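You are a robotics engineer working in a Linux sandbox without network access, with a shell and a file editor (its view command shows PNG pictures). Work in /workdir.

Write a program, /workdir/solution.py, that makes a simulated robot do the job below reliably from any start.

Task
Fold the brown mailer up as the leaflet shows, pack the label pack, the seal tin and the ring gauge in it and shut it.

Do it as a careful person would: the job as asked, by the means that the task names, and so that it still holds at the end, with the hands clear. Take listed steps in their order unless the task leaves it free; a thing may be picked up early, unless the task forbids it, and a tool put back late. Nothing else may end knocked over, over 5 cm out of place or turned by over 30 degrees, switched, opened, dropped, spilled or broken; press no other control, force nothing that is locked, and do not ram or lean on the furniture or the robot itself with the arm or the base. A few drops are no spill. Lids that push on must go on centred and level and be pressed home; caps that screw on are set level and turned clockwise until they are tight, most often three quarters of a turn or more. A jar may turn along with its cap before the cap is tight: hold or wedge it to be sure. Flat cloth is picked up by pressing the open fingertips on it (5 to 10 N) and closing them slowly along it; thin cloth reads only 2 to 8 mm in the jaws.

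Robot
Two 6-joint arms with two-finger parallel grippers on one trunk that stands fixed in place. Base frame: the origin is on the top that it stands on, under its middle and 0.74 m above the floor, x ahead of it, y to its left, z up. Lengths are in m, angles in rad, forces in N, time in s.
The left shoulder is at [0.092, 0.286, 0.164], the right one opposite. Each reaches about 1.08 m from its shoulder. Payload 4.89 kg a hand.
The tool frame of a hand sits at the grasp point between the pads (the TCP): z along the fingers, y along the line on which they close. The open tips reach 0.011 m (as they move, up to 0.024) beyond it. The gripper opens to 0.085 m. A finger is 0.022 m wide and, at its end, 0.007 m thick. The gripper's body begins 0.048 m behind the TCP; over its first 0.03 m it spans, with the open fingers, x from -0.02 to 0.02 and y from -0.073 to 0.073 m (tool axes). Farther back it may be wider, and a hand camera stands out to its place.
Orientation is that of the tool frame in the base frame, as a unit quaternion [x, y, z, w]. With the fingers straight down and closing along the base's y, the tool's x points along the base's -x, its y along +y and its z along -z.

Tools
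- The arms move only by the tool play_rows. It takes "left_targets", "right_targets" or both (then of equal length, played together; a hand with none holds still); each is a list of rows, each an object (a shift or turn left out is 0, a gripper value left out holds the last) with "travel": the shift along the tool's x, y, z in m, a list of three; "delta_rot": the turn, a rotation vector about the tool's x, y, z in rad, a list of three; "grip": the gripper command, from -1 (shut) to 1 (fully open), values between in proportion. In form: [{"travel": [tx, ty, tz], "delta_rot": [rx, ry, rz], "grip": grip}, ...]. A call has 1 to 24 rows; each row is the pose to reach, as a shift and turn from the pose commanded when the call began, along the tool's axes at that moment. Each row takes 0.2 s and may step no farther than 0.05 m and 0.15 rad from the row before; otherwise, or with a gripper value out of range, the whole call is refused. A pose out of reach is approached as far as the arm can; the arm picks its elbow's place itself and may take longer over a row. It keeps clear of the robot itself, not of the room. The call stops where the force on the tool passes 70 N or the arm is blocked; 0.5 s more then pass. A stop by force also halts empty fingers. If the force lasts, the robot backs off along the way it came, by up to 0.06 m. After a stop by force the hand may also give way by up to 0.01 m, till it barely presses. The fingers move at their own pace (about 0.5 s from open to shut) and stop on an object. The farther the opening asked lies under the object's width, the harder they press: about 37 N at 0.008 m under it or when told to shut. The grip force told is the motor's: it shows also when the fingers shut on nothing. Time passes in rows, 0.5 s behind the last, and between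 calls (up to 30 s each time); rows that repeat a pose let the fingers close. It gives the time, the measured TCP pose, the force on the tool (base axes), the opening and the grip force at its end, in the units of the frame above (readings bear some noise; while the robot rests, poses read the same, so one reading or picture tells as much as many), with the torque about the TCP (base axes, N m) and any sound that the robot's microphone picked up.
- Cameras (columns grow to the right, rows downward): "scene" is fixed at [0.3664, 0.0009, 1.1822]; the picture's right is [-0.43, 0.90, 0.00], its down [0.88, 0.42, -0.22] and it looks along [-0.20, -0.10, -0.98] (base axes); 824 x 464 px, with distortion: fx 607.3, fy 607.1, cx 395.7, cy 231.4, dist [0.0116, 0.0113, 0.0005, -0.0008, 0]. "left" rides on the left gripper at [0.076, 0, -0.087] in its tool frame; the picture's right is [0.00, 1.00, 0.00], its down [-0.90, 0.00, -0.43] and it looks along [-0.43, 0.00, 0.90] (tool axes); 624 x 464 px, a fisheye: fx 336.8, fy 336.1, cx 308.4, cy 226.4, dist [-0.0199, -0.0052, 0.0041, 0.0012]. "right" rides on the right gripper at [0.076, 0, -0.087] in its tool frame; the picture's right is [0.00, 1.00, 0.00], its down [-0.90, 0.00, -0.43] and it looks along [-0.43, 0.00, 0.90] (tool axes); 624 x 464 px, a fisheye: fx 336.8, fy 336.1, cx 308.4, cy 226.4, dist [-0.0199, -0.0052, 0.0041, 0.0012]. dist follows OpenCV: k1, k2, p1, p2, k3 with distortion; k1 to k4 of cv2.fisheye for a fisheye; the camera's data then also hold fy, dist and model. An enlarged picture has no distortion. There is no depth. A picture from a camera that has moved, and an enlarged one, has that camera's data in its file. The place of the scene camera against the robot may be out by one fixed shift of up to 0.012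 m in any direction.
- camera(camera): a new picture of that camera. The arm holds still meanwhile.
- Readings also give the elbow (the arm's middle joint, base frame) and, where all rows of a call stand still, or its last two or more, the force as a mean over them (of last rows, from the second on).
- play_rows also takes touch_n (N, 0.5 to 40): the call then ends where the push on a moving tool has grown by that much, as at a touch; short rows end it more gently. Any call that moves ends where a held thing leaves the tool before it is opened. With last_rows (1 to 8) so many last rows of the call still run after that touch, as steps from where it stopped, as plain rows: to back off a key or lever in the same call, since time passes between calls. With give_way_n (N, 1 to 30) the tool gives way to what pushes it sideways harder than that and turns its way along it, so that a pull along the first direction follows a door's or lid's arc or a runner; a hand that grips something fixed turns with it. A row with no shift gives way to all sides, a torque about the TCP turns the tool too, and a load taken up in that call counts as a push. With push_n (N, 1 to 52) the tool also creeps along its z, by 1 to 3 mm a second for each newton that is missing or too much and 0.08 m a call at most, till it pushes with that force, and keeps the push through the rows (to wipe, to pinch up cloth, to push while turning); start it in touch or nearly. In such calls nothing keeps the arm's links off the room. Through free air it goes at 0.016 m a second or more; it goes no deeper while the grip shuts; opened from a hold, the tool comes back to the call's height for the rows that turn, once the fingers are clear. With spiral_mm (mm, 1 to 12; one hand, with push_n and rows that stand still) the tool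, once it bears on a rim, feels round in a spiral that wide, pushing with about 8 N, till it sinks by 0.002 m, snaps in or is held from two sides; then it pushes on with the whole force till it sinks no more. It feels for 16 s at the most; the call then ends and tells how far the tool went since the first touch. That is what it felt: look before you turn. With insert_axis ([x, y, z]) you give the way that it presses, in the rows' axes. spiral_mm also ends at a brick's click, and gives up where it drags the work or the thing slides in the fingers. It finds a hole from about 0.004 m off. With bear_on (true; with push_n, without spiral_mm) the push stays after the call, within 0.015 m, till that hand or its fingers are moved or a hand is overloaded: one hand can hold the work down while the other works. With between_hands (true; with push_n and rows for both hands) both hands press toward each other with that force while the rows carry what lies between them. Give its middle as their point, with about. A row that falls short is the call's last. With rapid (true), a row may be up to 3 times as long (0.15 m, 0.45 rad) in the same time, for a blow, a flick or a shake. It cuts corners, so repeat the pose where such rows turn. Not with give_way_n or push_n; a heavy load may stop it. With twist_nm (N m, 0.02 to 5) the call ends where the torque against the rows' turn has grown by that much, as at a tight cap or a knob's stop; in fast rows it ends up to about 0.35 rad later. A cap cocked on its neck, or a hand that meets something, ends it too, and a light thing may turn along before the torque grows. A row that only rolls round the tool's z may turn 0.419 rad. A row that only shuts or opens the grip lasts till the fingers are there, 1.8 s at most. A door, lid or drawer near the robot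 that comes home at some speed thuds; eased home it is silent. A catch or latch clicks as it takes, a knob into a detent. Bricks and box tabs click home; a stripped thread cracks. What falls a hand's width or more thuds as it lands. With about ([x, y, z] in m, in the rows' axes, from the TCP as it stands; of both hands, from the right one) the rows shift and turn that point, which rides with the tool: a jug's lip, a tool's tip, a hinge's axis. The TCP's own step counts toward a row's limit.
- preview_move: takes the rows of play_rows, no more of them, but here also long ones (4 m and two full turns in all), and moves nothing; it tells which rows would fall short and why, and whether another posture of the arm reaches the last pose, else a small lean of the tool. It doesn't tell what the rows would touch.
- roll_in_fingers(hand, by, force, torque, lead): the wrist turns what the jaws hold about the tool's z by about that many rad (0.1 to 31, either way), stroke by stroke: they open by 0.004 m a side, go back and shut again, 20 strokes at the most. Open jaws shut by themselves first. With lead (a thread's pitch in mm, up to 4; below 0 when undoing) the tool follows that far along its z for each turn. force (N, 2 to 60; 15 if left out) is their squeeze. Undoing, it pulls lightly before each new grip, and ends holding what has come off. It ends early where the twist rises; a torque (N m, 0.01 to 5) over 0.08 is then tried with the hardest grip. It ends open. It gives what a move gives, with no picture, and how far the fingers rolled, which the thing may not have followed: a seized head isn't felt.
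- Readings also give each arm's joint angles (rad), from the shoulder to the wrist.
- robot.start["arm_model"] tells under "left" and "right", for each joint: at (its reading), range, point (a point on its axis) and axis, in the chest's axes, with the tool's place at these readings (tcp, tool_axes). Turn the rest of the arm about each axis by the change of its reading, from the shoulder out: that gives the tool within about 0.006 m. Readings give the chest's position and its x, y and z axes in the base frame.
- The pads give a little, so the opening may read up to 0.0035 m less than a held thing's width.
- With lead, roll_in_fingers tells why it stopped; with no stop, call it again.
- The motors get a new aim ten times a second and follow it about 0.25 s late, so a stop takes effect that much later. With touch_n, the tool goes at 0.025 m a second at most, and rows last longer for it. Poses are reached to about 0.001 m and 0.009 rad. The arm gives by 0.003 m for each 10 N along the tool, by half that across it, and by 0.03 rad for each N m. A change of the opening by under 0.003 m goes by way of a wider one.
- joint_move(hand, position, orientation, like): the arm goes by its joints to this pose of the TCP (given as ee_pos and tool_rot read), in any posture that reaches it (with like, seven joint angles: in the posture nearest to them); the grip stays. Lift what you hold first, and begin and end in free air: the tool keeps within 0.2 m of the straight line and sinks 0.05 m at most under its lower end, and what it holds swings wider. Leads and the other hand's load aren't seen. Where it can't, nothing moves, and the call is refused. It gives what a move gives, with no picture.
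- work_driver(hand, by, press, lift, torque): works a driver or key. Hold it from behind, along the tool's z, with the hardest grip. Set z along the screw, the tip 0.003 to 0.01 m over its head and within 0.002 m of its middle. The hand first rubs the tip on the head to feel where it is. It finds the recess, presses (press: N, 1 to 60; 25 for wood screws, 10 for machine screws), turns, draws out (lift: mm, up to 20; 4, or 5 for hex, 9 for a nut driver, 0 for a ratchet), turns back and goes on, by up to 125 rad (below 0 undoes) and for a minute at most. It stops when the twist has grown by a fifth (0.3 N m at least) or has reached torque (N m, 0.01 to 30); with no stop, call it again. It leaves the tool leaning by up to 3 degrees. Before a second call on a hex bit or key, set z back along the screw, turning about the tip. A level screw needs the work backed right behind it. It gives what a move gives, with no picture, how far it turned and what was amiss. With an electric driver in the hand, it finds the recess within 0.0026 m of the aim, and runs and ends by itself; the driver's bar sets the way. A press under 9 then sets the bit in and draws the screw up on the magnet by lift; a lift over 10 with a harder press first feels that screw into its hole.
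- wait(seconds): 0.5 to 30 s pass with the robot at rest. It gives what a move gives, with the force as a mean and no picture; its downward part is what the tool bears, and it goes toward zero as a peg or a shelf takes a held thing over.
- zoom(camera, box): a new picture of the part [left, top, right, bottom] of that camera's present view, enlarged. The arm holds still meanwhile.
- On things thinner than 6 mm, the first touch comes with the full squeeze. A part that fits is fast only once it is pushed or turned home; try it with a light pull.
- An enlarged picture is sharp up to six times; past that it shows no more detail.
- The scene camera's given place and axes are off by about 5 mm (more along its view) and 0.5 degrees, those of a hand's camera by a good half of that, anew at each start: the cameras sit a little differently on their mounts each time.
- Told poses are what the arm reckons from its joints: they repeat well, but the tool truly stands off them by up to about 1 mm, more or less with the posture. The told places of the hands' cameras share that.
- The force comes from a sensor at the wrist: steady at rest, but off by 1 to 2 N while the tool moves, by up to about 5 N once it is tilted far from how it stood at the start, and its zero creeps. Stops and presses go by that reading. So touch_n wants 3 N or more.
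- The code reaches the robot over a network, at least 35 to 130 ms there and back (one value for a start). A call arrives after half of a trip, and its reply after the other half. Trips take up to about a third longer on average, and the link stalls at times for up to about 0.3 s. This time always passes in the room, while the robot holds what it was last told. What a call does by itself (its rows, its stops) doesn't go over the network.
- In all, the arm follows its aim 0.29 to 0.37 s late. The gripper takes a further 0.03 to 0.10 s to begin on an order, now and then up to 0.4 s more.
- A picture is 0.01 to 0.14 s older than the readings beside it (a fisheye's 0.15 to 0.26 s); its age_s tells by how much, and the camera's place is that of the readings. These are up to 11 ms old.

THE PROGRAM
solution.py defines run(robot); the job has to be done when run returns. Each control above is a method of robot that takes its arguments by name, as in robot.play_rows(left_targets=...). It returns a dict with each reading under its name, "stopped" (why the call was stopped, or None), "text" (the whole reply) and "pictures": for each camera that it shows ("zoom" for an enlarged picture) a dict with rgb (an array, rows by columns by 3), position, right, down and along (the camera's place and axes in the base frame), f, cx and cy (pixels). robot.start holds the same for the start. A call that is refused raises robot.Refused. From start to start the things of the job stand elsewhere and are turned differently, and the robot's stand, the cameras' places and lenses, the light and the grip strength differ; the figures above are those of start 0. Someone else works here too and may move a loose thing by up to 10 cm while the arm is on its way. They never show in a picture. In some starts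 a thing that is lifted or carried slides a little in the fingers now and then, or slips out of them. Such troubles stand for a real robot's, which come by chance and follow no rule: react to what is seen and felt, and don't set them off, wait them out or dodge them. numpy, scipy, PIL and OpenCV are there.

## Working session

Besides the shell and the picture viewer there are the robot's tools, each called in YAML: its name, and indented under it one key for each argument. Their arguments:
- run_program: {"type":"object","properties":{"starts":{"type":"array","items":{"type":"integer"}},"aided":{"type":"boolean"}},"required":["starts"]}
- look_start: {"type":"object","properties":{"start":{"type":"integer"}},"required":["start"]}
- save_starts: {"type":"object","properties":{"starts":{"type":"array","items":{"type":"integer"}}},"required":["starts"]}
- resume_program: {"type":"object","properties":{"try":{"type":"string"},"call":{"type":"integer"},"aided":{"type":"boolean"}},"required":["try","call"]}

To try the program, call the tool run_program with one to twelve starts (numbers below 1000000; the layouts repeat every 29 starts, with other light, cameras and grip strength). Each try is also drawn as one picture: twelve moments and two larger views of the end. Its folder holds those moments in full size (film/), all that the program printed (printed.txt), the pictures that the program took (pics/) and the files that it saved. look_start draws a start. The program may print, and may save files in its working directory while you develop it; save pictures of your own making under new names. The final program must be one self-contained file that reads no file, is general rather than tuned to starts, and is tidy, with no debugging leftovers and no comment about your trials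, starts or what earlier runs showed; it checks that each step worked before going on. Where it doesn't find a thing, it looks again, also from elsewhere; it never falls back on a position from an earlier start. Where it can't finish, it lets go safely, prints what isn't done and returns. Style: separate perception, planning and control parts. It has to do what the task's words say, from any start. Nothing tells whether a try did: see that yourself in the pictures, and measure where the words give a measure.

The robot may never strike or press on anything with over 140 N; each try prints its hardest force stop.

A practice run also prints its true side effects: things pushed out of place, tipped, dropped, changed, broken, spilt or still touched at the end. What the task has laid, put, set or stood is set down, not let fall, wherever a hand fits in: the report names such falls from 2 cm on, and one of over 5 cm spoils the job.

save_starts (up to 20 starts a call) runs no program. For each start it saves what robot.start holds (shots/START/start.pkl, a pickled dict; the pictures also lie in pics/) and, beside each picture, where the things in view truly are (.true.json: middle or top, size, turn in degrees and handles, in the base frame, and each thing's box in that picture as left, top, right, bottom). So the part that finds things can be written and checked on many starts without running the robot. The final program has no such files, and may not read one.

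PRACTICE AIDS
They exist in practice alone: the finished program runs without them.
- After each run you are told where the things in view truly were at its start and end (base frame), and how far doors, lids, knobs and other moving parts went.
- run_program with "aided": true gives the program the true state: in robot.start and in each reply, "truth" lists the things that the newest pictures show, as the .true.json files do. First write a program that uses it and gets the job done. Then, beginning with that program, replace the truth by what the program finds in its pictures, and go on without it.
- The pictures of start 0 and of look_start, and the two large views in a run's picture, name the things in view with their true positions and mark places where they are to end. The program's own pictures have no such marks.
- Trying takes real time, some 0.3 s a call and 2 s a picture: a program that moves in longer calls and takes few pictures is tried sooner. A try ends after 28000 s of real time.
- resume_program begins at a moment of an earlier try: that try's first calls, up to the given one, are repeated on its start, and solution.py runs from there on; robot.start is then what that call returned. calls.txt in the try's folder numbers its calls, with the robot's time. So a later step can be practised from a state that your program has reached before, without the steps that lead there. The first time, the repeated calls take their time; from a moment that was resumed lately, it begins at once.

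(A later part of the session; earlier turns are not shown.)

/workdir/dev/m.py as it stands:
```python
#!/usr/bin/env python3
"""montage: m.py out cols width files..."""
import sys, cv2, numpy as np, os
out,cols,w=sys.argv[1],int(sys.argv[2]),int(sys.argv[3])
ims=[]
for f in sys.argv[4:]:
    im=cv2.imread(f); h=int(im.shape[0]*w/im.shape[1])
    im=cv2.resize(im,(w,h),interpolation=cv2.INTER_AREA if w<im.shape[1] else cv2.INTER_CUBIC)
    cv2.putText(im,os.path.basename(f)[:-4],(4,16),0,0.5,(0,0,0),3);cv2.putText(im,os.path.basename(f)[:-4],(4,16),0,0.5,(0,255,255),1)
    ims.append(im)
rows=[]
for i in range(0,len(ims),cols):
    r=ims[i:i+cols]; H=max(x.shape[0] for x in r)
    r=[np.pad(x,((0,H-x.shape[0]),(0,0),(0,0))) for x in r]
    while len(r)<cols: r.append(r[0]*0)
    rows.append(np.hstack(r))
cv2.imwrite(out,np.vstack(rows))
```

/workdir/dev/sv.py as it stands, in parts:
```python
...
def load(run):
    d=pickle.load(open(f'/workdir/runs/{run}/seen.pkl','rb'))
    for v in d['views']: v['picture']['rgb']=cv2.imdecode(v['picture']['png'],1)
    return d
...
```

```bash
cd /workdir; cat src/b_perception.py
```

```text
# ======================================================================================
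# Perception
# ======================================================================================

# Colours are told by two ratios that hardly change with shade: warmth, log(R / B), and greenness, log(G / sqrt(R B)).
TINTS = np.array([(1, -0.5), (0, 1), (-1, -0.5)], np.float32)
TABLE_TINT = (-0.30, 0.12)
CARD_WARMTH = 0.29  # halfway between the card and the floor of the room
IS_CARD, IS_TABLE, IS_BLUE, IS_RED, IS_GREY, IS_EDGE = range(6)


def soft(value):
    """From 0 to 1 as the value goes from -1 to 1."""
    return np.clip(0.5 + value / 2, 0, 1)


def grid(*axes):
    return np.stack(np.meshgrid(*axes, indexing='ij'), -1).reshape(-1, len(axes))


class View:
    """A picture from a hand's fisheye camera."""

    def __init__(self, hand, picture, world):
        axes = np.stack([picture[name] for name in ('right', 'down', 'along')], 1)
        self.hand = hand
        self.told = self.camera = pose(Rotation.from_matrix(axes).as_matrix(), 1000 * np.array(picture['position']))
        self.focal, self.centre = np.array([picture['f'], picture['fy']]), np.array([picture['cx'], picture['cy']])
        self.bend = [*picture['dist'][::-1], 1]
        self.size = np.array(picture['rgb'].shape[1::-1])
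        self.depth = self.free_depth(robot_spheres(world))
        self.kinds = self.layers = None

    def free_depth(self, spheres):
        """For each block of 4 x 4 pixels, how far the camera sees before the robot is in the way."""
        columns, rows = (np.arange(1.5, extent, 4) for extent in self.size)
        flat = (grid(rows, columns)[:, ::-1] - self.centre) / self.focal
        radius, angles = np.linalg.norm(flat, axis=1), np.linspace(0, 1.4, 60)
        angle = np.interp(radius, angles * np.polyval(self.bend, angles ** 2), angles)
        rays = np.column_stack([flat * (np.sin(angle) / np.maximum(radius, 1e-6))[:, None], np.cos(angle)])
        depth = np.where((angle < 1.05) & (flat[:, 1] < 0.54), 1e4, 0).astype(np.float32)  # corners and palm
        for centre, size in zip(apply(np.linalg.inv(self.told), spheres[:, :3]), spheres[:, 3]):
            distance = np.linalg.norm(centre)
            if distance > size + 25:
                hit = rays @ centre > np.sqrt(distance ** 2 - size ** 2)
                depth[hit] = np.minimum(depth[hit], distance - size)
        return cv2.erode(depth.reshape(len(rows), len(columns)), np.ones((3, 3)), borderValue=0)

    def balance(self, rgb, cast):
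        """Take the camera's colour cast off, and grade how much each pixel looks like each kind of surface."""
        warmth, green = np.moveaxis(np.log(rgb) @ TINTS - cast.astype(np.float32), -1, 0)
        red, blue = soft((-0.12 - green) / 0.08) * soft(warmth / 0.1), soft((-warmth / 2 - green - 0.17) / 0.08)
        slopes = [cv2.Sobel(np.log(rgb), -1, *order) / 8 for order in ((1, 0), (0, 1))]
        slope = np.hypot(*slopes).max(-1)
        self.kinds = np.stack([
            soft((warmth - CARD_WARMTH) / 0.08) * (1 - red),
            soft((-0.15 - warmth) / 0.08) * soft((green - 0.05) / 0.04),
            blue, red, soft((0.19 - abs(warmth - 0.03)) / 0.08) * soft((0.07 - abs(green)) / 0.04),
            slope / (slope + 0.06)], -1).astype(np.float16)
        # Red less blue mixes linearly across a blurred edge, and is positive only on card.
        redness = rgb[..., 0] - np.exp(CARD_WARMTH + cast[0]) * rgb[..., 2]
        self.layers = np.stack([redness, rgb.mean(-1), self.kinds[..., IS_CARD]], -1).astype(np.float32)

    def project(self, points, camera=None):
        camera = self.camera if camera is None else camera
        local = (points - camera[:3, 3]) @ camera[:3, :3]
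        radius = np.maximum(np.hypot(local[..., 0], local[..., 1]), 1e-6)
        angle = np.minimum(np.arctan2(radius, local[..., 2]), 1.4)
        scale = angle * np.polyval(self.bend, angle ** 2) / radius
        return self.centre + self.focal * local[..., :2] * scale[..., None]

    def find(self, points):
        """The row and column of each point, and whether it is in view past the robot."""
        column, row = np.moveaxis(np.clip(self.project(points), 0, self.size - 1).round().astype(int), -1, 0)
        return row, column, self.depth[row // 4, column // 4] > np.linalg.norm(points - self.camera[:3, 3], axis=-1)

    def edge_evidence(self, edges, reach):
        """For each edge and each shift across it by up to reach pixels: how much the picture looks like that edge."""
        shifts = np.arange(-reach - 3, reach + 4)
        spots = (edges.pixel[:, None] + shifts[:, None] * edges.across[:, None]).astype(np.float32)
        along = (edges.across[:, None, ::-1] * (1, -1)).astype(np.float32)
        profile = sum(cv2.remap(self.layers, spots + step * along, None, cv2.INTER_LINEAR,
                                borderMode=cv2.BORDER_REPLICATE) for step in (-1.5, 0, 1.5)) / 3
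        redness, light, card = np.moveaxis(profile, -1, 0)
        level = light[:, 2:-4] + light[:, 4:-2]
        outline = np.maximum(redness[:, 2:-4] - redness[:, 4:-2], 0) / level * (1 - card[:, 6:])
        inner = abs(light[:, 2:-4] - light[:, 4:-2]) / level
        step = np.where(edges.outline[:, None], outline, inner) * card[:, :-6]
        return step / (step + np.where(edges.outline, 0.025, 0.08)[:, None])


# ---- what the card should look like ----

def blank_rim():
    """Points along the panels' outlines, without the thumb notch and the tabs: panel number, place, normal."""
    rim = []
    for number, (name, panel) in enumerate(PANELS.items()):
        for start, end, normal in zip(panel.outline, np.roll(panel.outline, -1, 0), EDGES[name][0]):
            count = max(1, round(np.linalg.norm(end - start) / 6))
            for x, y in np.linspace(start, end, 2 * count + 1)[1::2]:
                if not (abs(x) < 14 and y < -120 or abs(x) > 230 and 17 < abs(y) < 42):
                    rim.append((number, (x, y, 0), (*normal, 0)))
    return [np.array(column) for column in zip(*rim)]


RIM_PANEL, RIM_PLACE, RIM_NORMAL = blank_rim()
# Edges in a view: on which panel and where, their pixels and outward directions there,
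# and whether they stand against the background (outline) or against other card.
Edges = namedtuple('Edges', 'panel place pixel across outline')


def placed_panels(box, angles):
    return box @ np.array(list(panel_frames(angles).values()))


def on_panels(frames, panel, place):
    return np.einsum('nij,nj->ni', frames[panel, :3, :3], place) + frames[panel, :3, 3]


def card_depth(frames, eye, points):
    """How far from the eye the ray through each point first meets the card."""
    shares = np.full(len(points), np.inf)
    for back, (normals, offsets) in zip(np.linalg.inv(frames), EDGES.values()):
        start, ray = apply(back, eye), (points - eye) @ back[:3, :3].T
        for face in (0, CARD):
            share = (face - start[2]) / np.where(ray[:, 2] == 0, 1e-9, ray[:, 2])
            inside = ((start[:2] + share[:, None] * ray[:, :2]) @ normals.T < offsets).all(1) & (share > 0)
            shares = np.where(inside, np.minimum(shares, share), shares)
    return shares * np.linalg.norm(points - eye, axis=1)


def visible_edges(view, frames, panels=PANELS):
    """The edges of these panels that should show in a view."""
    chosen = np.isin(RIM_PANEL, [number for number, name in enumerate(PANELS) if name in panels])
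    panel, place, eye = RIM_PANEL[chosen], RIM_PLACE[chosen], view.camera[:3, 3]
    out, face = np.einsum('nij,nj->ni', frames[panel, :3, :3], RIM_NORMAL[chosen]), frames[panel, :3, 2]
    ray = on_panels(frames, panel, place + UP * CARD / 2) - eye
    across = np.cross(ray, np.cross(out, face))
    across *= np.sign((across * out).sum(1))[:, None] / np.linalg.norm(across, axis=1)[:, None]
    place = place + np.outer((across * face).sum(1) > 0, UP * CARD)
    points = on_panels(frames, panel, place)
    depths = card_depth(frames, eye, np.vstack([points - across, points + 4 * across]))
    before, beyond = depths.reshape(2, -1) - np.linalg.norm(points - eye, axis=1)
    shows = (before > -12) & (beyond > 10) & view.find(points)[2] & view.find(points + 4 * across)[2]
    pixel = view.project(points)
    along = view.project(points + np.cross(out, face)) - pixel
    normal = along[:, ::-1] * (1, -1) / np.linalg.norm(along, axis=1)[:, None]
    normal *= np.sign((normal * (view.project(points + across) - pixel)).sum(1))[:, None]
    return Edges(*(column[shows] for column in (panel, place, pixel, normal, np.isinf(beyond))))


def match_edges(view, edges, reach):
    """The pixel near each edge where the picture shows it best, and how well."""
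    evidence = view.edge_evidence(edges, reach + 1)
    shifts = np.arange(-reach, reach + 1)
    before, here, after = evidence[:, :-2], evidence[:, 1:-1], evidence[:, 2:]
    peaks = here * ((here >= before) & (here >= after))
    best = np.arange(len(peaks)), (peaks * (1 - 0.4 * (shifts / reach) ** 2)).argmax(1)
    fine = (after - before)[best] / 2 / np.maximum((2 * here - before - after)[best], 1e-6)
    return edges.pixel + (shifts[best[1]] + np.clip(fine, -0.5, 0.5))[:, None] * edges.across, peaks[best]


def robust_step(misses, weights, state, spread, scale):
    """One Gauss-Newton step that ignores outliers, for a state that is expected within spread of zero."""
    here = misses(state)
    slopes = np.column_stack([(misses(state + 0.01 * unit) - here) / 0.01 for unit in np.eye(len(state))])
    step = np.zeros(len(state))
    for _ in range(6):
        trust = weights / (1 + ((here + slopes @ step) / scale) ** 2) ** 2
        step = -np.linalg.solve(slopes.T * trust @ slopes + np.diag(spread ** -2.0),
                                slopes.T * trust @ here + state / spread ** 2)
    return state + step


# Probes are points in an object's frame, each with a kind of surface that should (weight > 0) or should not be there.
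Probes = namedtuple('Probes', 'points kind weight')


def join_probes(*groups):
    """Probes from groups of (points, kind, weight of the whole group)."""
    return Probes(np.vstack([points for points, _, _ in groups]),
                  np.concatenate([[kind] * len(points) for points, kind, _ in groups]).astype(int),
                  np.concatenate([[weight / max(len(points), 1)] * len(points) for points, _, weight in groups]))


def probe_scores(view, probes, frames):
    """For each frame of the object, how well the probes fit (-1 to 1), and the share of them that is in view."""
    results = []
    for part in np.array_split(frames, 1 + len(frames) * len(probes.points) // 50000):
        row, column, seen = view.find(probes.points @ part[:, :3, :3].transpose(0, 2, 1) + part[:, None, :3, 3])
        fit = (2 * view.kinds[row, column, probes.kind].astype(np.float32) - 1) * seen
        results.append(np.stack([fit @ probes.weight, seen @ abs(probes.weight)]))
    return np.concatenate(results, 1) / abs(probes.weight).sum()


def frames_around(frame, reach, step, turn_reach=0, turn_step=1):
    shifts = np.arange(-reach, reach + 0.01, step)
    places = np.pad(grid(shifts, shifts), ((0, 0), (0, 1))) + frame[:3, 3]
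    spins = np.array([turn(UP, yaw) @ frame[:3, :3] for yaw in np.arange(-turn_reach, turn_reach + 0.01, turn_step)])
    return pose(spins[:, None], places).reshape(-1, 4, 4)


def box_probes(view, box, angles, margin):
    """Card inside the mailer's outline and none outside it, each by a margin."""
    frames, eye = placed_panels(box, angles), view.camera[:3, 3]
    inside, outside = (on_panels(frames, RIM_PANEL, RIM_PLACE + way * margin * RIM_NORMAL) for way in (-1, 1))
    free = np.flatnonzero(np.isinf(card_depth(frames, eye, outside)))[::max(1, int(margin / 3))]
    back = np.linalg.inv(box)
    return join_probes((apply(back, inside[free]), IS_CARD, 1), (apply(back, outside[free]), IS_CARD, -1))


# ---- what the things should look like ----

def thing_rim(name, inset, height=THING_HEIGHT):
    """Points round a thing, inside its outline by inset."""
    length, width = SIZES[name]
    if length == width:
        flat = np.exp(1j * np.radians(np.arange(0, 360, 12))) * (width / 2 - inset)
    else:
        corners = np.array(rectangle(-1, 1, -1, 1)) * (length / 2 - inset, width / 2 - inset) @ (1, 1j)
        flat = np.concatenate([np.linspace(a, b, 10)[1:-1] for a, b in zip(corners, np.roll(corners, -1))])
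    return np.column_stack([flat.real, flat.imag, np.full(len(flat), height)])


def thing_probes(name, eye, margin):
    """A thing's own colour just inside its outline as seen from the eye (in its frame), and not just outside it."""
    top, foot = thing_rim(name, -margin), thing_rim(name, -margin, 0)
    near = ((top - thing_rim(name, 0)) * (eye - top)).sum(1) > 0
    outside = np.where(near[:, None], foot, top)
    if name == 'label pack':
        inside = np.vstack([thing_rim(name, 2), thing_rim(name, 2, 3)[near]])
        return join_probes((inside, IS_BLUE, 1), (outside, IS_BLUE, -1))
    if name == 'seal tin':
        return join_probes((thing_rim(name, 1.8), IS_RED, 1), (outside, IS_RED, -1))
    band = np.vstack([thing_rim(name, 3), thing_rim(name, 8)])
    return join_probes((band, IS_GREY, 1), (top, IS_GREY, -0.7), (thing_rim(name, 5.7), IS_EDGE, -0.8),
                       (thing_rim(name, 0), IS_EDGE, 0.6), (thing_rim(name, 11.5), IS_EDGE, 0.5))


class Eyes:
    """Measures in the pictures of the hands' cameras and enters the results in the world."""

    def __init__(self, robot, arms, world):
        self.robot, self.arms, self.world = robot, arms, world
        self.casts, self.mounts = {}, {hand: np.eye(4) for hand in HANDS}

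    def shoot(self, hand):
        self.arms.wait(0.5)
        return self.develop(hand, self.arms.note(self.robot.camera(camera=hand))['pictures'][hand])

    def develop(self, hand, picture):
        """A camera's first picture, which shows much of the table, tells its colour cast."""
        view = View(hand, picture, self.world)
        rgb = cv2.GaussianBlur(picture['rgb'].astype(np.float32), (0, 0), 0.7) + 4
        if hand not in self.casts:
            row, column, seen = view.find(grid(np.arange(0, 260, 10), np.arange(-600, 600, 10), [0]))
            tints = np.log(rgb[row[seen], column[seen]]) @ TINTS
            self.casts[hand] = np.median(tints[tints[:, 0] < np.percentile(tints[:, 0], 50)], 0) - TABLE_TINT
        view.camera = view.told @ self.mounts[hand]
        view.balance(rgb, self.casts[hand])
        return view

    def find_table_edge(self, views):
        """The table's front edge runs along y; it is where the table's colour ends."""
        xs, ys = np.arange(150, 760, 2), np.arange(-520, 521, 10)
        votes = np.zeros(len(xs))
        for view in views:
            row, column, seen = view.find(grid(xs, ys, [0]))
            kinds = view.kinds[row, column].astype(float)
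            votes += (seen * (2 * kinds[:, IS_TABLE] + kinds[:, IS_CARD] - 1)).reshape(len(xs), -1).sum(1)
        self.world.table_edge = float(xs[np.cumsum(votes).argmax()])

    def scan_box(self, views, frames, margin):
        """The frames for the mailer, the most likely first."""
        world = self.world
        probes = [box_probes(view, frames[len(frames) // 2], world.angles, margin) for view in views]
        return frames[np.argsort(-sum(probe_scores(*pair, frames)[0] for pair in zip(views, probes)))]

    def search_box(self, views, around, reach, turn_reach):
        rough = self.scan_box(views, frames_around(around, reach, 16, turn_reach, 8), 16)
        near = np.concatenate([frames_around(frame, 12, 4, 6, 2) for frame in rough[:4]])
        self.world.box = self.scan_box(views, near, 6)[0]

    def fit_box(self, views, spreads, with_mounts=False):
        """Fit the mailer's place and its creases' angles, each expected within a spread, to the edges in the views;
        if asked, also how the cameras sit. Returns the share of the outline that is found where it should be."""
        world, creases = self.world, list(spreads)
        box, angles, mounts = world.box, dict(world.angles), dict(self.mounts)
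        spread = np.array([20, 20, 10, *spreads.values()] + [1.8, 1.8, 4, 0.18, 0.18, 0.18] * 2 * with_mounts)

        def model(state):
            bent = {**angles, **{name: angles[name] + change for name, change in zip(creases, state[3:])}}
            moves = state[-12:].reshape(2, 6) if with_mounts else np.zeros((2, 6))
            return box @ flat_pose(*state[:3]), bent, {
                hand: mounts[hand] @ pose(turn(move[3:], 1), move[:3]) for hand, move in zip(HANDS, moves)}

        def misses(state):
            place, bent, cameras = model(state)
            frames = placed_panels(place, bent)
            return np.concatenate([
                ((view.project(on_panels(frames, edges.panel, edges.place), view.told @ cameras[view.hand]) - pixel)
                 * edges.across).sum(1) for view, edges, pixel, _ in matches])
        state = np.zeros(len(spread))
        for reach, scale in ((10, 8), (8, 5), (6, 4), (4, 3), (3, 2), (3, 2)):
            frames = placed_panels(world.box, world.angles)
            shown = [(view, visible_edges(view, frames)) for view in views]
            matches = [(view, edges, *match_edges(view, edges, reach)) for view, edges in shown if len(edges.panel)]
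            if not matches:
                return 0.0
            outline = np.concatenate([edges.outline for _, edges, _, _ in matches])
            quality = np.concatenate([match[3] for match in matches])
            state = robust_step(misses, quality ** 2 * np.where(outline, 0.5, 0.2), state, spread, scale)
            world.box, world.angles, self.mounts = model(state)
            for view in views:
                view.camera = view.told @ self.mounts[view.hand]
        return ((abs(misses(state)) < 2) & (quality > 0.35))[outline].sum() / max(outline.sum(), 40)

    def find_mailer(self, views):
        self.search_box(views, flat_pose(220, 0, 0), 320, 180)
        return self.fit_box(views, {}) > 0.4

    def calibrate(self, views):
        return self.fit_box(views, {}, True) > 0.7

    def scan_crease(self, views, crease):
        """Find the angle at which the edges of a flap show best; the expected one is preferred.
        A side wall is tried both flat and rolled over."""
        world, names = self.world, family(crease)[:3 if 'outer' in crease else 1]
        options = np.arange(-6, 118, 3.0)[:, None]
        if 'outer' in crease:
            options = [(fold, 0.45 * roll, 0.55 * roll) for fold in range(0, 91, 5) for roll in (0, 110, 145, 180)]
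        expected = np.array([world.angles[name] for name in names])

        def score(angles):
            frames = placed_panels(world.box, {**world.angles, **dict(zip(names, angles))})
            shown = [(view, visible_edges(view, frames, family(crease))) for view in views]
            return (sum((view.edge_evidence(edges, 2).max(1) - 0.35).sum() for view, edges in shown if len(edges.panel))
                    - min(((angles - expected) ** 2).mean() / 36, 6))
        world.angles.update(zip(names, max([expected, *options], key=score)))

    def track(self, views, creases):
        """Follow the mailer and the creases that have just been worked; search if they are not where expected."""
        world = self.world
        creases = [name for name in creases if name not in world.locked]
        spreads = {name: 12 if name in creases else 2.5 for name in PANELS
                   if PANELS[name].parent and 'top' not in name and name not in world.locked}
        expected, results = (world.box, world.angles), []
        for reach, turn_reach in ((0, 0), (16, 8), (128, 48)):
            world.box, world.angles = expected[0], dict(expected[1])
            if reach:
                self.search_box(views, world.box, reach, turn_reach)
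            for crease in creases:
                self.scan_crease(views, crease)
            results.append((self.fit_box(views, spreads), world.box, world.angles))
            if results[-1][0] > 0.8:
                break
        share, box, angles = max(results, key=lambda result: result[0])
        world.box, world.angles = (box, angles) if share > 0.5 else expected
        return share > 0.72

    def sees_shut(self, view):
        """Whether a low view shows no card just above the far rim, where a lid that is ajar would stand out."""
        world, eye = self.world, view.camera[:3, 3]
        far = -np.sign(apply(np.linalg.inv(world.box), eye)[0])
        row, column, seen = view.find(apply(world.box, grid([82 * far], np.arange(-50, -25, 3), [81])))
        return seen.all() and view.kinds[row, column, IS_CARD].mean() < 0.4

    def resting(self, name, places):
        """The places, each at the height at which the thing would lie there: on the table, in the box, on the pile."""
        world, places = self.world, places * (1, 1, 0)
        heights = CARD * (abs(apply(np.linalg.inv(world.box), places)) < (90, 56, 1)).all(1)
        for other in itertools.takewhile(name.__ne__, SIZES):
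            if other in world.things:
                over = (2 * abs(apply(np.linalg.inv(world.things[other]), places)[:, :2]) < SIZES[other]).all(1)
                heights = np.maximum(heights, over * (world.things[other][2, 3] + THING_HEIGHT))
        return places + np.outer(heights, UP)

    def thing_scores(self, view, name, frames, margin):
        """How well a thing would fit the view at each of some frames that lie close together."""
        world, eye, frame = self.world, view.camera[:3, 3], frames[len(frames) // 2]
        probes = thing_probes(name, apply(np.linalg.inv(frame), eye), margin)
        points = apply(frame, probes.points)
        card = card_depth(placed_panels(world.box, world.angles), eye, points)
        shows = card > np.linalg.norm(points - eye, axis=1) - 8
        if not shows.any():
            return np.zeros(len(frames))
        return probe_scores(view, Probes(*(column[shows] for column in probes)), frames)[0] * np.sqrt(shows.mean())

    def spot_thing(self, views, name, places):
        """Look for a thing at these places; enter it in the world and return its score if it is there."""
        is_round, found = SIZES[name][0] == SIZES[name][1], []
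        spins = np.array([turn(UP, yaw) for yaw in range(0, 180, 180 if is_round else 20)])
        frames = pose(spins[:, None], self.resting(name, places)).reshape(-1, 4, 4)
        rough = Probes(*(column[::2] for column in thing_probes(name, 1e4 * UP, 9)))
        for view in views:
            scores = probe_scores(view, rough, frames)[0]
            for _ in range(3):
                frame = frames[scores.argmax()]
                scores[np.linalg.norm(frames[:, :3, 3] - frame[:3, 3], axis=1) < 20] = -1
                for margin, search in ((5, (12, 2, 12, 3)), (3, (3, 1, 3, 1))):
                    near = frames_around(frame, *search[:2 if is_round else 4])
                    frame = near[self.thing_scores(view, name, near, margin).argmax()]
                found.append((sorted(self.thing_scores(each, name, frame[None], 4)[0] for each in views), frame))
        scores, frame = max(found, key=lambda candidate: sum(candidate[0][-3:]))
        if scores[-1] > 0.45:
            self.world.things[name] = frame
        return scores[-1] > 0.45

    def find_things(self, views, names):
        places = grid(np.arange(-60, min(self.world.table_edge, 520), 7), np.arange(-720, 720, 7), [0])
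        for name in names:
            self.spot_thing(views, name, places)

    def locate(self, view, name):
        """Measure a thing from close by."""
        return self.spot_thing([view], name, frames_around(self.world.things[name], 120, 4)[:, :3, 3])
```

```bash
cd /workdir; cat src/y_dev.py; cat dev/B dev/Z dev/R dev/FA dev/P; cat dev/feas3.py
```

```text
# ---- dev layer ----
import pickle, base64, time
np.set_printoptions(precision=1, suppress=True, linewidth=200)
LAYOUTS = {0: (198, -28, 347), 1: (286, 8, 397), 2: (193, 69, 397), 3: (247, 50, 346), 4: (317, 65, 397), 5: (254, 73, 399), 6: (318, -11, 397), 7: (269, -115, 446), 8: (172, 20, 396), 9: (288, -131, 395), 10: (171, -48, 347), 11: (299, 96, 397), 12: (260, -38, 397), 13: (287, -54, 397), 14: (146, 78, 700), 15: (229, 24, 348), 16: (331, -148, 446), 17: (215, 23, 397), 18: (241, 39, 397), 19: (160, 14, 397), 20: (70, -179, 247), 21: (278, -13, 397), 22: (194, -115, 348), 23: (194, 63, 444), 24: (171, 260, 347), 25: (251, -17, 397), 26: (212, -58, 448), 27: (238, -62, 347), 28: (214, -100, 397)}
TRUTH, SEEN_AT, RECORDS, VIEWS = {}, {}, [], []
MODE = 'own'
class Spy:
    def __init__(s, robot): s.r = robot; s.n = 0; s.seen = []; s.start = s.see(robot.start); s.Refused = robot.Refused
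    def see(s, r):
        t = r.get('truth')
        if t:
            s.seen = []
            for th in (t['things'] if isinstance(t, dict) else t): TRUTH[th['name']] = th; SEEN_AT[th['name']] = s.n; s.seen.append(th['name'])
        return r
    def __getattr__(s, name):
        def call(**k):
            s.n += 1; r = s.see(getattr(s.r, name)(**k))
            x = [l for l in r['text'].split('\n') if not l.startswith(('left_', 'right_', 'time', 'chest', 'taken', 'left joints allow', 'right joints allow', 'pictures', 'stops so far'))]
            if any(x) and not globals().get('FAKE') and name not in ('zoom', 'camera'): print('  #', s.n, name, ' | '.join(x)[:200])
            return r
        return call
def short(n): return ''.join(w[0] for w in n.split()) if n != 'lid' else 'lid'
def true_angles(): return {n: TRUTH['brown mailer ' + n]['now'] for n in PANELS if 'brown mailer ' + n in TRUTH and 'now' in TRUTH['brown mailer ' + n]}
def true_box():
    m = TRUTH['brown mailer']; c = np.array(m['centre']) * 1000; yaw = m['yaw']
    frames = panel_frames(true_angles()); a, b = [], []
    for n in ('left outer wall', 'right outer wall', 'front wall', 'back wall'):
        t = TRUTH.get('brown mailer ' + n)
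        if t and SEEN_AT['brown mailer ' + n] == SEEN_AT['brown mailer']: a.append(PANELS[n].out[:2] * PANELS[n].hinge); b.append(np.array(t['pivot'][:2]) * 1000 - c[:2])
    if a and not m['tilt']:
        z = sum(complex(*q) * complex(*p).conjugate() for p, q in zip(a, b)); fine = np.degrees(np.angle(z))
        yaw += np.clip((fine - yaw + 180) % 360 - 180, -0.5, 0.5)
    return flat_pose(c[0], c[1], yaw)
def true_thing(n): return pose(turn(UP, TRUTH[n]['yaw']), np.array(TRUTH[n]['centre']) * 1000 - (0, 0, 8))
def belief(w): return copy.deepcopy({k: getattr(w, k) for k in ('box', 'angles', 'locked', 'table_edge', 'walled', 'table_ends', 'things', 'loads', 'joints', 'opening')})
class TruthEyes:
    def __init__(s, robot, arms, world): s.robot, s.arms, s.world = robot, arms, world
    def shoot(s, hand):
        if not globals().get('FAKE'): s.arms.wait(0.5)
        s.arms.note(s.robot.camera(camera=hand)); return dict(hand=hand)
    def find_table_edge(s, views):
        c = np.array(TRUTH['brown mailer']['centre'][:2]) * 1000
        s.world.table_edge = min(LAYOUTS.values(), key=lambda l: np.hypot(*(c - l[:2])))[2]
    def find_mailer(s, views): s.world.box = true_box(); return True
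    def calibrate(s, views): s.world.box = true_box(); return True
    def find_things(s, views, names):
        for n in names:
            if n in TRUTH and not (globals().get('FAKE') and n in s.__dict__.setdefault('had', set())): s.world.things[n] = true_thing(n)
            s.__dict__.setdefault('had', set()).add(n)
    def sees_shut(s, view): return True
    def locate(s, view, name):
        if not globals().get('FAKE'): s.world.things[name] = true_thing(name)
        return True
    def track(s, views, creases):
        if not globals().get('FAKE'): s.world.box = true_box(); s.world.angles.update(true_angles())
        elif 'ear' in STEP[0] or 'front wall' in STEP[0] and s.world.angles['back wall'] > 50: s.world.angles.update({'back wall': 71, 'front wall': 81})
        return True
def recorded(cls):
    class Recorded(cls):
        def shoot(s, hand):
            view = cls.shoot(s, hand)
            if not globals().get('FAKE'):
                p = dict(s.arms.reading['pictures'][hand]); p['png'] = cv2.imencode('.png', p.pop('rgb'))[1]
                (view.__dict__ if hasattr(view, '__dict__') else view)['id'] = len(VIEWS); VIEWS.append((None, dict(hand=hand, picture=p, call=s.robot.n, time=s.arms.reading['time'], tool=s.arms.pose(hand), belief=belief(s.world), truth=copy.deepcopy(TRUTH), seen_at=dict(SEEN_AT), box=true_box() if 'brown mailer' in TRUTH else None)))
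            return view
        def fit_box(s, *a):
            s.share = cls.fit_box(s, *a); return s.share
    def wrap(name):
        def call(s, views, *more):
            ids = [getattr(v, 'id', -1) for v in (views if isinstance(views, list) else [views])]
            before = belief(s.world); t = time.process_time(); result = getattr(cls, name)(s, views, *more)
            RECORDS.append(dict(name=name, views=ids, args=more, before=before, after=belief(s.world), result=result, step=STEP[0]))
            if cls is not TruthEyes and 'brown mailer' in TRUTH: report(s, s.world, name, more, result, time.process_time() - t)
            return result
        return call
    for name in ('find_table_edge', 'find_mailer', 'calibrate', 'find_things', 'locate', 'track', 'sees_shut'): setattr(Recorded, name, wrap(name))
    return Recorded
def report(eyes, w, name, args, result, cpu):
    out = []
    if name in ('find_mailer', 'calibrate', 'track') and w.box is not None:
        d = np.linalg.inv(true_box()) @ w.box; out += [d[:2, 3], round(yaw_of(d), 1), '%.2f' % getattr(eyes, 'share', 0)]
        for n in (args[0] if args else ()): out.append('%s %.0f/%.0f' % (short(n), w.angles[n], true_angles().get(n, np.nan)))
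    if name == 'sees_shut': out += [result]
    if name == 'find_table_edge': out.append(round(w.table_edge))
    for n in (args[0] if name == 'find_things' else args if name == 'locate' else ()):
        if n in w.things and n in TRUTH and result is not False: d = np.linalg.inv(true_thing(n)) @ w.things[n]; out += [short(n), d[:3, 3], round((yaw_of(d) + 90) % 180 - 90) if n == 'label pack' else '']
        else: out += [short(n), 'not found']
    print('  see', name, *out, *(['cpu %.0f' % cpu] if cpu > 3 else []))
LAST = {}
def log(job, tag, *more):
    a = job.arms; B = job.world.box
    if globals().get('FAKE'): return
    ch = {short(n): round(v) for n, v in true_angles().items() if abs(v - LAST.get(n, 0)) > 1.5}
    LAST.update({n: v for n, v in true_angles().items() if short(n) in ch})
    F = [np.round(B[:3, :3].T @ a.force(h)).astype(int).tolist() for h in HANDS]; box = ()
    if 'brown mailer' in TRUTH:
        m = TRUTH['brown mailer']; off = apply(np.linalg.inv(B), np.array(m['centre']) * 1000)
        if np.abs(off - (0, 0, 2)).max() > 1.6 or m['tilt'] or abs(m['yaw'] - yaw_of(B)) > 1: box = 'box', np.round(off).astype(int), round(m['yaw'] - yaw_of(B)), m['tilt']
    print(f"{a.robot.n} {a.reading['time']:.0f}s {tag}", *[round(m, 1) if isinstance(m, float) else m for m in more], 'F', *[str(f).replace(' ', '') for f in F], ' '.join(f'{k}={v}' for k, v in ch.items()), *box)
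Job.log = log
STEP, STATES, BRIEF = [''], [], []
def job_state(job):
    a = job.arms
    return copy.deepcopy(dict(world=belief(job.world), aim=a.aim, asked=a.asked, call=a.robot.n, truth=TRUTH, seen_at=SEEN_AT, job={k: tuple(v) if isinstance(v, Hold) else v for k, v in job.__dict__.items() if k not in ('world', 'arms', 'eyes', 'look', 'let_go')},
                              eyes={k: v for k, v in job.eyes.__dict__.items() if k not in ('world', 'arms', 'robot')}))
def restore(job, s):
    job.world.__dict__.update(s['world']); job.arms.aim, job.arms.asked, job.arms.robot.n = s['aim'], s['asked'], s['call']
    job.__dict__.update(s['job']); job.holding = job.holding and Hold(*job.holding); job.eyes.__dict__.update(s['eyes'])
    for k, v in s['truth'].items(): TRUTH.setdefault(k, v); SEEN_AT.setdefault(k, -1)
    if globals().get('FAKE'):
        for h in HANDS: job.arms.robot.r.put(h, s['aim'][h]); job.arms.robot.r.state[h + '_grip_width'] = s['asked'][h] / 1000
_achieve, _survey = Job.achieve, Job.survey
def survey(job):
    if not globals().get('STATE'): return _survey(job)
    job.past = pickle.loads(base64.b64decode(STATE)); past = job.past; restore(job, past[0]); job.past = past
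    job.look = job.let_go = lambda *a: None
def achieve(job, what, is_done, step, hands, creases=(), **kw):
    past = job.__dict__.pop('past', None)
    if past:
        STATES.append(past.pop(0))
        if past: restore(job, past[0]); job.past = past; return
        restore(job, STATES.pop()); del job.look, job.let_go; job.arms.note(job.arms.robot.start if not globals().get('FAKE') else job.arms.robot.r.state)
    if globals().get('STOP') and what.startswith(STOP): raise Failed('dev stop')
    STATES.append(job_state(job)); STEP[0] = what; tries = []
    print('==', len(STATES) - 1, what, job.arms.robot.n)
    try: _achieve(job, what, is_done, lambda h: (tries.append(h), step(h)), hands, creases, **kw)
    finally:
        job.log('after')
        if len(tries) != 1: BRIEF.append(f'{len(STATES) - 1}:{short(what)}x{len(tries)}')
        save()
def save():
    try:
        a, b = pickle.dumps(STATES), dict(views=[v for _, v in VIEWS], records=RECORDS)
        if not globals().get('FAKE'): open('states.pkl', 'wb').write(a); pickle.dump(b, open('seen.pkl', 'wb'))
        else: pickle.dumps(b)
    except Exception as e: print('SAVE', repr(e))
Job.survey, Job.achieve = survey, achieve
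_run = run
def run(robot):
    global Eyes
    Eyes = recorded(TruthEyes if MODE == 'truth' or globals().get('FAKE') else Eyes); spy = Spy(robot)
    try: _run(spy)
    finally:
        save()
        if not globals().get('FAKE') and not globals().get('STATE'): print(' ' * 1900); import resource; print('MB', resource.getrusage(resource.RUSAGE_SELF).ru_maxrss // 1024, 'cpu', round(time.process_time()))
        print('BRIEF', *BRIEF, 'last', len(STATES) - 1, STEP[0])
def why(world, hand, joints, opening, angles, touching, with_other=True):
    p = arm_points(hand, joints); starts, ends, radii = mine = arm_capsules(p); i, j = OWN_PAIRS
    own = (segment_gaps(starts[:, i], ends[:, i], starts[:, j], ends[:, j]) - radii[i] - radii[j]).min(1)
    theirs = arm_capsules(arm_points(OTHER[hand], world.joints[OTHER[hand]]))
    c = {'own': own - 44, 'mast': (capsule_gap(mine, MAST) - 10) / 2}
    if with_other: c['other'] = (capsule_gap(mine, theirs) - 20) / 2
    global panel_frames
    keep, things, edge = panel_frames, world.things, world.table_edge
    frames = keep(angles)
    try:
        panel_frames = lambda a: {}; world.things = {}; c['table'] = room_slack(world, hand, p, opening, angles, touching); world.table_edge = -1e9
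        for n, t in things.items(): world.things = {n: t}; c[n] = room_slack(world, hand, p, opening, angles, touching)
        world.things = {}
        for n in frames: panel_frames = lambda a: {n: frames[n]}; c[short(n)] = room_slack(world, hand, p, opening, angles, touching)
    finally: panel_frames, world.things, world.table_edge = keep, things, edge
    return c
def tell(world, T):
    R = world.box[:3, :3].T @ T[:3, :3]; z = -R[:, 2]; t = np.degrees(np.arccos(z[2])); d = z[:2] / max(1e-6, np.hypot(*z[:2])) * t
    x = turn((-d[1], d[0], 0), -1) @ R[:, 0]
    return '(%d,%d|%d)' % (round(d[0]), round(d[1]), round(np.degrees(np.arctan2(x[1], x[0]))))
_plan_stroke = plan_stroke
def plan_stroke(world, hand, keys, with_other=True, sway=()):
    try: c, poses = _plan_stroke(world, hand, keys, with_other, sway)
    except Failed as e:
        if globals().get('WHY'):
            key = keys[int(str(e).split('pose ')[1].split()[0]) - 1]; T = world.box @ pose(key.rotations, key.places); q, room = joints_for(hand, T); ok = (room > 0.04) & (key.cost < 50)
            print('  why', e, key.angles, 'reachable', ok.sum())
            if ok.any():
                c = why(world, hand, q[ok], key.opening, {**world.angles, **key.angles}, key.touching, with_other); m = np.min(list(c.values()), 0)
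                for i in np.argsort(-m)[:3]: print('    ', tell(world, T[ok][i]), {k: round(float(v[i]), 1) for k, v in c.items() if v[i] < 3})
        raise
    if globals().get('WHY'): print('  plan', hand, round(c, 1), ' '.join(k for k, _ in itertools.groupby(tell(world, T) for T in poses)))
    return c, poses
_plan_travel = plan_travel
def plan_travel(world, hand, goal, opening):
    try: return _plan_travel(world, hand, goal, opening)
    except Failed:
        for n, q in (('from', world.joints[hand][None]), ('to', joints_for(hand, goal)[0])):
            print('  travel', n, np.round(np.degrees(q[0])), apply(np.linalg.inv(world.box) @ tool_poses(hand, q)[0], (0, 0, 24)), {k: round(float(v[0]), 1) for k, v in why(world, hand, q, opening, world.angles, ()).items() if v[0] < 8})
        raise
_plan_fixed = plan_fixed
def plan_fixed(hand, key, panel, scenes, with_other=True):
    try: c, poses = _plan_fixed(hand, key, panel, scenes, with_other)
    except Failed as e:
        if globals().get('WHY'):
            on = np.linalg.inv(panel_frames(scenes[0].angles)[panel]) @ pose(key.rotations, key.places)
            for n, sc in enumerate(scenes):
                T = sc.frame(panel) @ on; q, room = joints_for(hand, T); ok = (room > 0.04) & (key.cost < 50)
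                if not ok.any(): print('  scene', n, 'unreachable'); continue
                w = why(sc.imagine(joints={OTHER[hand]: np.atleast_2d(sc.joints[OTHER[hand]])[-1]}), hand, q[ok], key.opening, sc.angles, key.touching, with_other); m = np.min(list(w.values()), 0); i = m.argmax()
                print('  scene', n, (m > 0).sum(), tell(sc, T[ok][i]), {k: round(float(v[i]), 1) for k, v in w.items() if v[i] < 3})
        raise
    if globals().get('WHY'): print('  fixed', hand, panel, round(c, 1), tell(scenes[0], poses[0]), np.round(apply(np.linalg.inv(scenes[0].box) @ poses[0], (0, 0, 24))))
    return c, poses
#!/bin/bash
# B [extra files]: dev build (with logging layer)
cd /workdir; P=""; [ -f src/b_perception.py ] && P=src/b_perception.py
cat src/a_model.py $P src/c_plan.py src/c2_keys.py src/d_control.py src/e_job.py src/z_run.py src/y_dev.py "$@" > solution.py; python3 -m py_compile solution.py
#!/usr/bin/env python3
"""final build: no dev layer, no log calls"""
import re, py_compile
text=''.join(open(f'/workdir/src/{n}.py').read() for n in 'a_model b_perception c_plan c2_keys d_control e_job z_run'.split())
text=re.sub(r'(?m)^ *self\.log\(.*\n','',text); text=re.sub(r'(?m); self\.log\(.*$','',text)
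assert 'self.log' not in text
open('/workdir/solution.py','w').write(text); py_compile.compile('/workdir/solution.py')
for i,l in enumerate(text.split('\n')):
    if len(l)>120: print(i+1,len(l),l.strip()[:70])
print(len(text.split('\n')),'lines')
#!/bin/bash
# R try N [tail] : build with the saved states up to step N of that try
cd /workdir; dev/B $3; f=$(find runs/$1* -name "states.pkl" | head -1)
python3 -c "
import pickle,base64;d=pickle.load(open('$f','rb'))[:$2+1];print('call',d[-1]['call']);open('solution.py','a').write('STATE = %r\n'%base64.b64encode(pickle.dumps(d)).decode())"
#!/bin/bash
# offline run over layouts
cd /workdir; export OMP_NUM_THREADS=1; mkdir -p /tmp/fa; cp solution.py /tmp/fa/sol.py
echo ${@:-$(seq 0 28)} | tr ' ' '\n' | xargs -P2 -I{} sh -c 'SOL=/tmp/fa/sol.py /usr/bin/env python3 dev/fake.py {} > /tmp/fa/{}.txt 2>&1'
for s in ${@:-$(seq 0 28)}; do echo "$s: $(grep -v -E '^(==|The mailer is)' /tmp/fa/$s.txt | uniq | tail -7 | cut -c1-170 | tr '\n' '|' | sed 's/Not done[^|]*//')"; done
#!/bin/bash
PYTHONPATH=$PYTHONPATH:/workdir/dev OMP_NUM_THREADS=1 python3 "$@"
"""which steps can be rehearsed with the box at a pose"""
from st import *
import time
g['WHY']=False; g['plan_travel']=g['_plan_travel']
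def fresh(edge,walled=False):
    job=state('047_start89',1); w=job.world; w.things={}; w.table_edge=edge; w.walled=walled; job.holding=None; job.pinching=set(); return job
def quick(on=True):
    if on: ImaginedArms.travel=lambda s,h,T,o=None: s.play(h,[(T,s.asked[h] if o is None else o)])
    elif 'travel' in vars(ImaginedArms): del ImaginedArms.travel
ears={f'{s} {e} ear':92 for s in SIDES for e in ('front','back')}
def wall(s): return {f'{s} outer wall':90,f'{s} wall top':81,f'{s} inner wall':99}
up={'front wall':88,'back wall':89,**ears}; done={**up,**wall('left'),**wall('right')}; wings={**done,'left lid wing':92,'right lid wing':92}
def pack(job,h):
    w=job.world; ok=0
    for layer,n in enumerate(SIZES):
        t=w.box @ pose([turn(UP, 90), turn(UP, 270)], (0, 3, CARD + layer * 16))
        ok+=any(np.isfinite(sum(pose_costs(w,h,above(t@grasp_pose(n,lean,flip,0),r),65,('table','floor',*SIZES)) for r in (0,25,55))).any() for lean in range(0,41,10) for flip in (0,180))
    if ok<3: raise Failed('pack')
STEPS={
 'sf':(lambda j,h:{},lambda j,h:j.start_front(h)),
 'sb':(lambda j,h:{'front wall':64},lambda j,h:j.start_back(h,j.world.box)),
 'ob':(lambda j,h:{'front wall':64,'back wall':30},lambda j,h:j.overfold_back(h)),
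 'o5':(lambda j,h:{'front wall':64,'back wall':52},lambda j,h:j.overfold_back(h)),
 'of':(lambda j,h:{'front wall':64,'back wall':80},lambda j,h:j.overfold_front(h)),
 'be':(lambda j,h:{'front wall':84,'back wall':78},lambda j,h:j.fold_ear(h,'back')),
 'fe':(lambda j,h:{'front wall':84,'back wall':74,j.world.side(h)+' back ear':92},lambda j,h:j.fold_ear(h,'front')),
 'ss':(lambda j,h:{**up,'front wall':80,'back wall':73},lambda j,h:j.start_side(h)),
 'ro':(lambda j,h:{**up,'back wall':75,j.world.side(h)+' outer wall':26},lambda j,h:j.roll_side(h)),
 'pk':(lambda j,h:done,pack),
 'wi':(lambda j,h:done,lambda j,h:j.fold_wing(h)),
 'tu':(lambda j,h:wings,lambda j,h:j.fold_tuck(h)),
 'sh':(lambda j,h:{**wings,'tuck flap':60},lambda j,h:j.shut(h))}
def attempt(job,box,step,h):
    job.world.box=box; job.world.angles=dict.fromkeys(PANELS,0.0); job.world.angles.update(STEPS[step][0](job,h))
    r=Rehearsal(job,box)
    try: r.look(); STEPS[step][1](r,h); return None
    except Failed as e: return str(e)
def code(e): return '-' if 'pose' in e else 'c' if 'card' in e else 'h' if 'floor' in e else 'p' if 'at the' in e else 'w' if 'way' in e else '?'
def line(job,x,y,yaw,steps=STEPS):
    out=[]
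    for s in steps:
        r=[attempt(job,flat_pose(x,y,yaw),s,h) for h in HANDS]
        out.append(s+':'+('L' if r[0] is None else code(r[0]))+('R' if r[1] is None else code(r[1])))
    return ' '.join(out)
if __name__=='__main__':
    job=fresh(abs(float(sys.argv[1])),float(sys.argv[1])<0); quick(not os.environ.get('FULL'))
    for a in sys.argv[3:]:
        p=[float(v) for v in a.split(',')]; t=time.time(); print(a.ljust(14),line(job,*p,steps=sys.argv[2].split(',') if sys.argv[2]!='all' else STEPS),round(time.time()-t),flush=True)
```

```bash
cd /workdir; ls shots/14 shots/14/pics 2>/dev/null | head -20; ls runs | tail -15; python3 dev/m.py view/l14.png 2 800 $(find shots/14 shots/20 -name "*scene.png" | sort); cat dev/st.py; cat dev/fake.py; nproc; free -g
```

```text
shots/14:
pics
start.pkl

shots/14/pics:
000_left.json
000_left.png
000_left.true.json
000_right.json
000_right.png
000_right.true.json
000_scene.json
000_scene.png
000_scene.true.json
049_start88
049_start91
049_start97
050_start116
050_start119
050_start120
050_start124
050_start126
050_start127
050_start132
050_start134
050_start137
050_start138
050_start140
050_start141
"""load the solution and a saved state: from st import *; job=state('038_start5',19)"""
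import sys,os,pickle; sys.path.insert(0,'/workdir/dev'); os.environ['OMP_NUM_THREADS']='1'
from fake import *
g=load_solution(); g['FAKE']=True; g['WHY']=True; globals().update({k:v for k,v in g.items() if not k.startswith('__')})
def state(run,n):
    S=pickle.load(open(f'/workdir/runs/{run}/states.pkl','rb'))[n]
    g['Eyes']=g['TruthEyes']; F=Fake(g,int(run.split('start')[1])%29); job=g['Job'](g['Spy'](F)); g['restore'](job,S); job.arms.note(F.state); return job
def ang(w): return {g['short'](k):round(v) for k,v in w.angles.items()}
"""kinematic stand-in for the robot, to try the planning offline"""
import pickle, json, time, sys
def load_solution():
    g={}; exec(compile(open(__import__('os').environ.get('SOL','/workdir/solution.py')).read(),'solution.py','exec'),g); return g
class Fake:
    class Refused(Exception): pass
    def __init__(s,g,start,box=None):
        import numpy as np
        s.g=g; s.np=np; d=pickle.load(open(f'/workdir/shots/{start}/start.pkl','rb')); T={}
        sys.path.insert(0,'/workdir/dev'); import layouts; T=layouts.truth(start)
        T={k:v for k,v in T.items() if not k.startswith('brown mailer ')}
        if box: T['brown mailer'].update(centre=[box[0]/1000,box[1]/1000,.002],yaw=box[2])
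        d['truth']=list(T.values()); s.start=d; s.state={k:v for k,v in d.items() if k!='pictures'}; s.state['text']=''; s.state['stopped']=None
        s.cmd={h:g['pose'](g['Rotation'].from_quat(d[h+'_tool_rot']).as_matrix(),1000*np.array(d[h+'_ee_pos'])) for h in g['HANDS']}
        s.trace=[]
        g['Arms'].press=lambda *a,**k:0.0
    def pinch(s,h):
        import inspect
        names=[f.function for f in inspect.stack(0)]
        if 'drive_home' in names and 'unpinch' not in names: s.state['text']='click click'
        return ('pinch' in names or 'lead' in names or 'start_back' in names) and 'travel' not in names
    def put(s,h,T):
        g=s.g; s.cmd[h]=T; q,room=g['joints_for'](h,T)
        if room[0]<0: print('   FAKE: out of range',h,q)
        s.state.update({h+'_ee_pos':(T[:3,3]/1000).tolist(),h+'_tool_rot':g['Rotation'].from_matrix(T[:3,:3]).as_quat().tolist(),h+'_joint angles':s.np.insert(q[0],2,0).tolist()})
    def play_rows(s,**k):
        s.state['text']=''
        g=s.g; np=s.np
        for h in g['HANDS']:
            rows=k.get(h+'_targets')
            if rows:
                C=s.cmd[h]; prev=C
                for r in rows:
                    T=C@g['pose'](g['Rotation'].from_rotvec(r['delta_rot']).as_matrix(),1000*np.array(r['travel']))
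                    d,a=g['apart'](prev,T); assert d<50 and a<0.15,(d,a); prev=T
                s.put(h,T); w=(rows[-1]['grip']+1)/2*0.085; was=s.state[h+'_grip_width']; s.state[h+'_grip_width']=0.052 if w==0 and (was==0.052 or 0.0645<was<0.0665 and T[2,3]<75) else (0.0095 if s.state.update() or s.pinch(h) and s.state["text"] else 0.003) if w==0 and s.pinch(h) else w; s.state['time']+=0.2*len(rows)+0.7
        return dict(s.state)
    def joint_move(s,hand,position,orientation,like=None):
        s.put(hand,s.g['pose'](s.g['Rotation'].from_quat(orientation).as_matrix(),1000*s.np.array(position))); return dict(s.state)
    def wait(s,seconds): s.state['text']=''; s.state['time']+=seconds; return dict(s.state)
    def zoom(s,**k): return dict(s.state)
    def camera(s,**k): return dict(s.state,pictures=s.start['pictures'])
if __name__=='__main__':
    g=load_solution(); t=time.time()
    box=[float(v) for v in sys.argv[2].split(',')] if len(sys.argv)>2 else None
    import os; g['FAKE']=True; g['WHY']=bool(os.environ.get('WHY'))
    F=Fake(g,int(sys.argv[1]),box); g['run'](F); import resource; print('MB',resource.getrusage(resource.RUSAGE_SELF).ru_maxrss//1024,'cpu',round(time.time()-t,1),'sim',round(F.state['time']))
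2
               total        used        free      shared  buff/cache   available
Mem:               3           0           3           0           0           3
Swap:              0           0           0
```

View /workdir/view/l14.png

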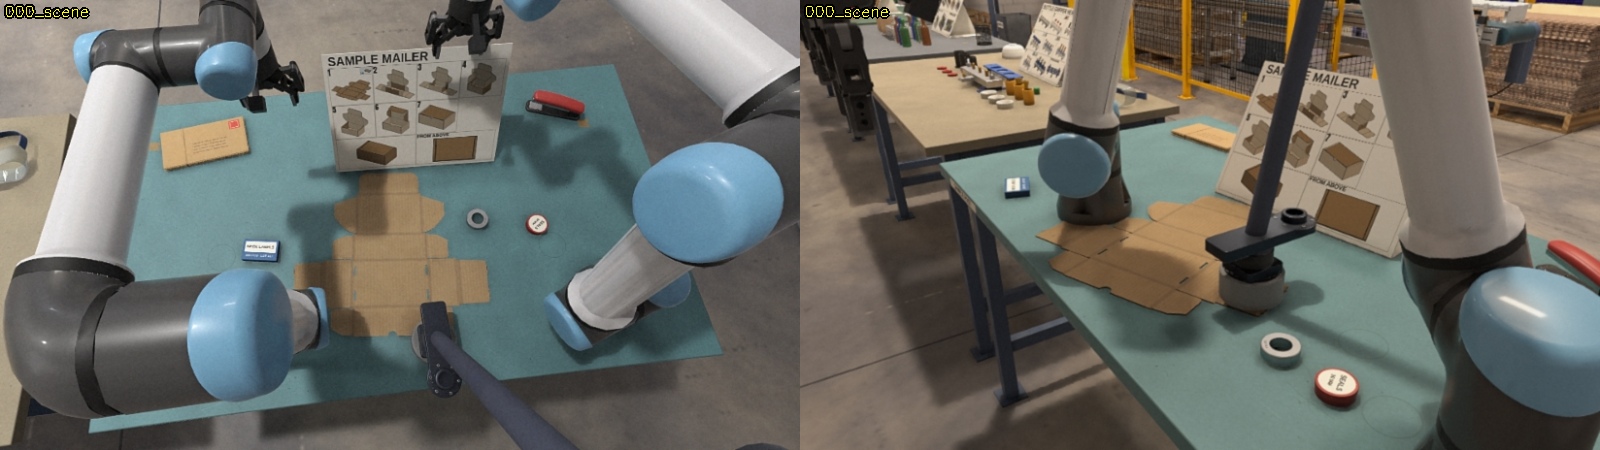

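```bash
cd /workdir; cat dev/ed.py; python3 - <<'E'
import json,glob
for s in (14,20):
    seen={}
    for f in glob.glob(f'shots/{s}/pics/*.true.json'):
        t=json.load(open(f)); t=t['things'] if isinstance(t,dict) else t
        for th in t:
            if not th['name'].startswith('brown mailer '): seen[th['name']]=th
    for n,th in seen.items(): print(s,n,th.get('centre'),th.get('size'),th.get('yaw'))
E
```

```text
def sub(f,*pairs):
    f='/workdir/src/'+f; s=open(f).read()
    for a,b in zip(pairs[::2],pairs[1::2]):
        assert s.count(a)==1,(f,s.count(a),a)
        s=s.replace(a,b)
    open(f,'w').write(s)
def cut(f,a,b,new):
    f='/workdir/src/'+f; s=open(f).read(); i=s.index(a); j=s.index(b,i) if b else len(s); open(f,'w').write(s[:i]+new+s[j:])
14 brown mailer [0.146, 0.078, 0.002] [0.186, 0.113, 0.003] -95.0
14 label pack [0.26, 0.385, 0.008] [0.085, 0.052, 0.016] -99.0
14 seal tin [0.25, -0.303, 0.008] [0.052, 0.052, 0.016] 126.0
14 ring gauge [0.281, -0.157, 0.008] [0.053, 0.053, 0.016] -21.0
14 leaflet [0.544, -0.027, 0.133] [0.42, 0.193, 0.265] -92.0
14 bundle of envelopes [0.58, 0.53, 0.007] [0.224, 0.114, 0.014] -82.0
14 stapler arm [0.579, -0.431, 0.041] None None
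20 brown mailer [0.07, -0.179, 0.002] [0.186, 0.113, 0.003] 112.0
20 label pack [0.152, -0.615, 0.008] [0.085, 0.052, 0.016] -109.0
20 seal tin [0.058, 0.228, 0.008] [0.052, 0.052, 0.016] 30.0
20 ring gauge [0.063, 0.136, 0.008] [0.053, 0.053, 0.016] 57.0
```

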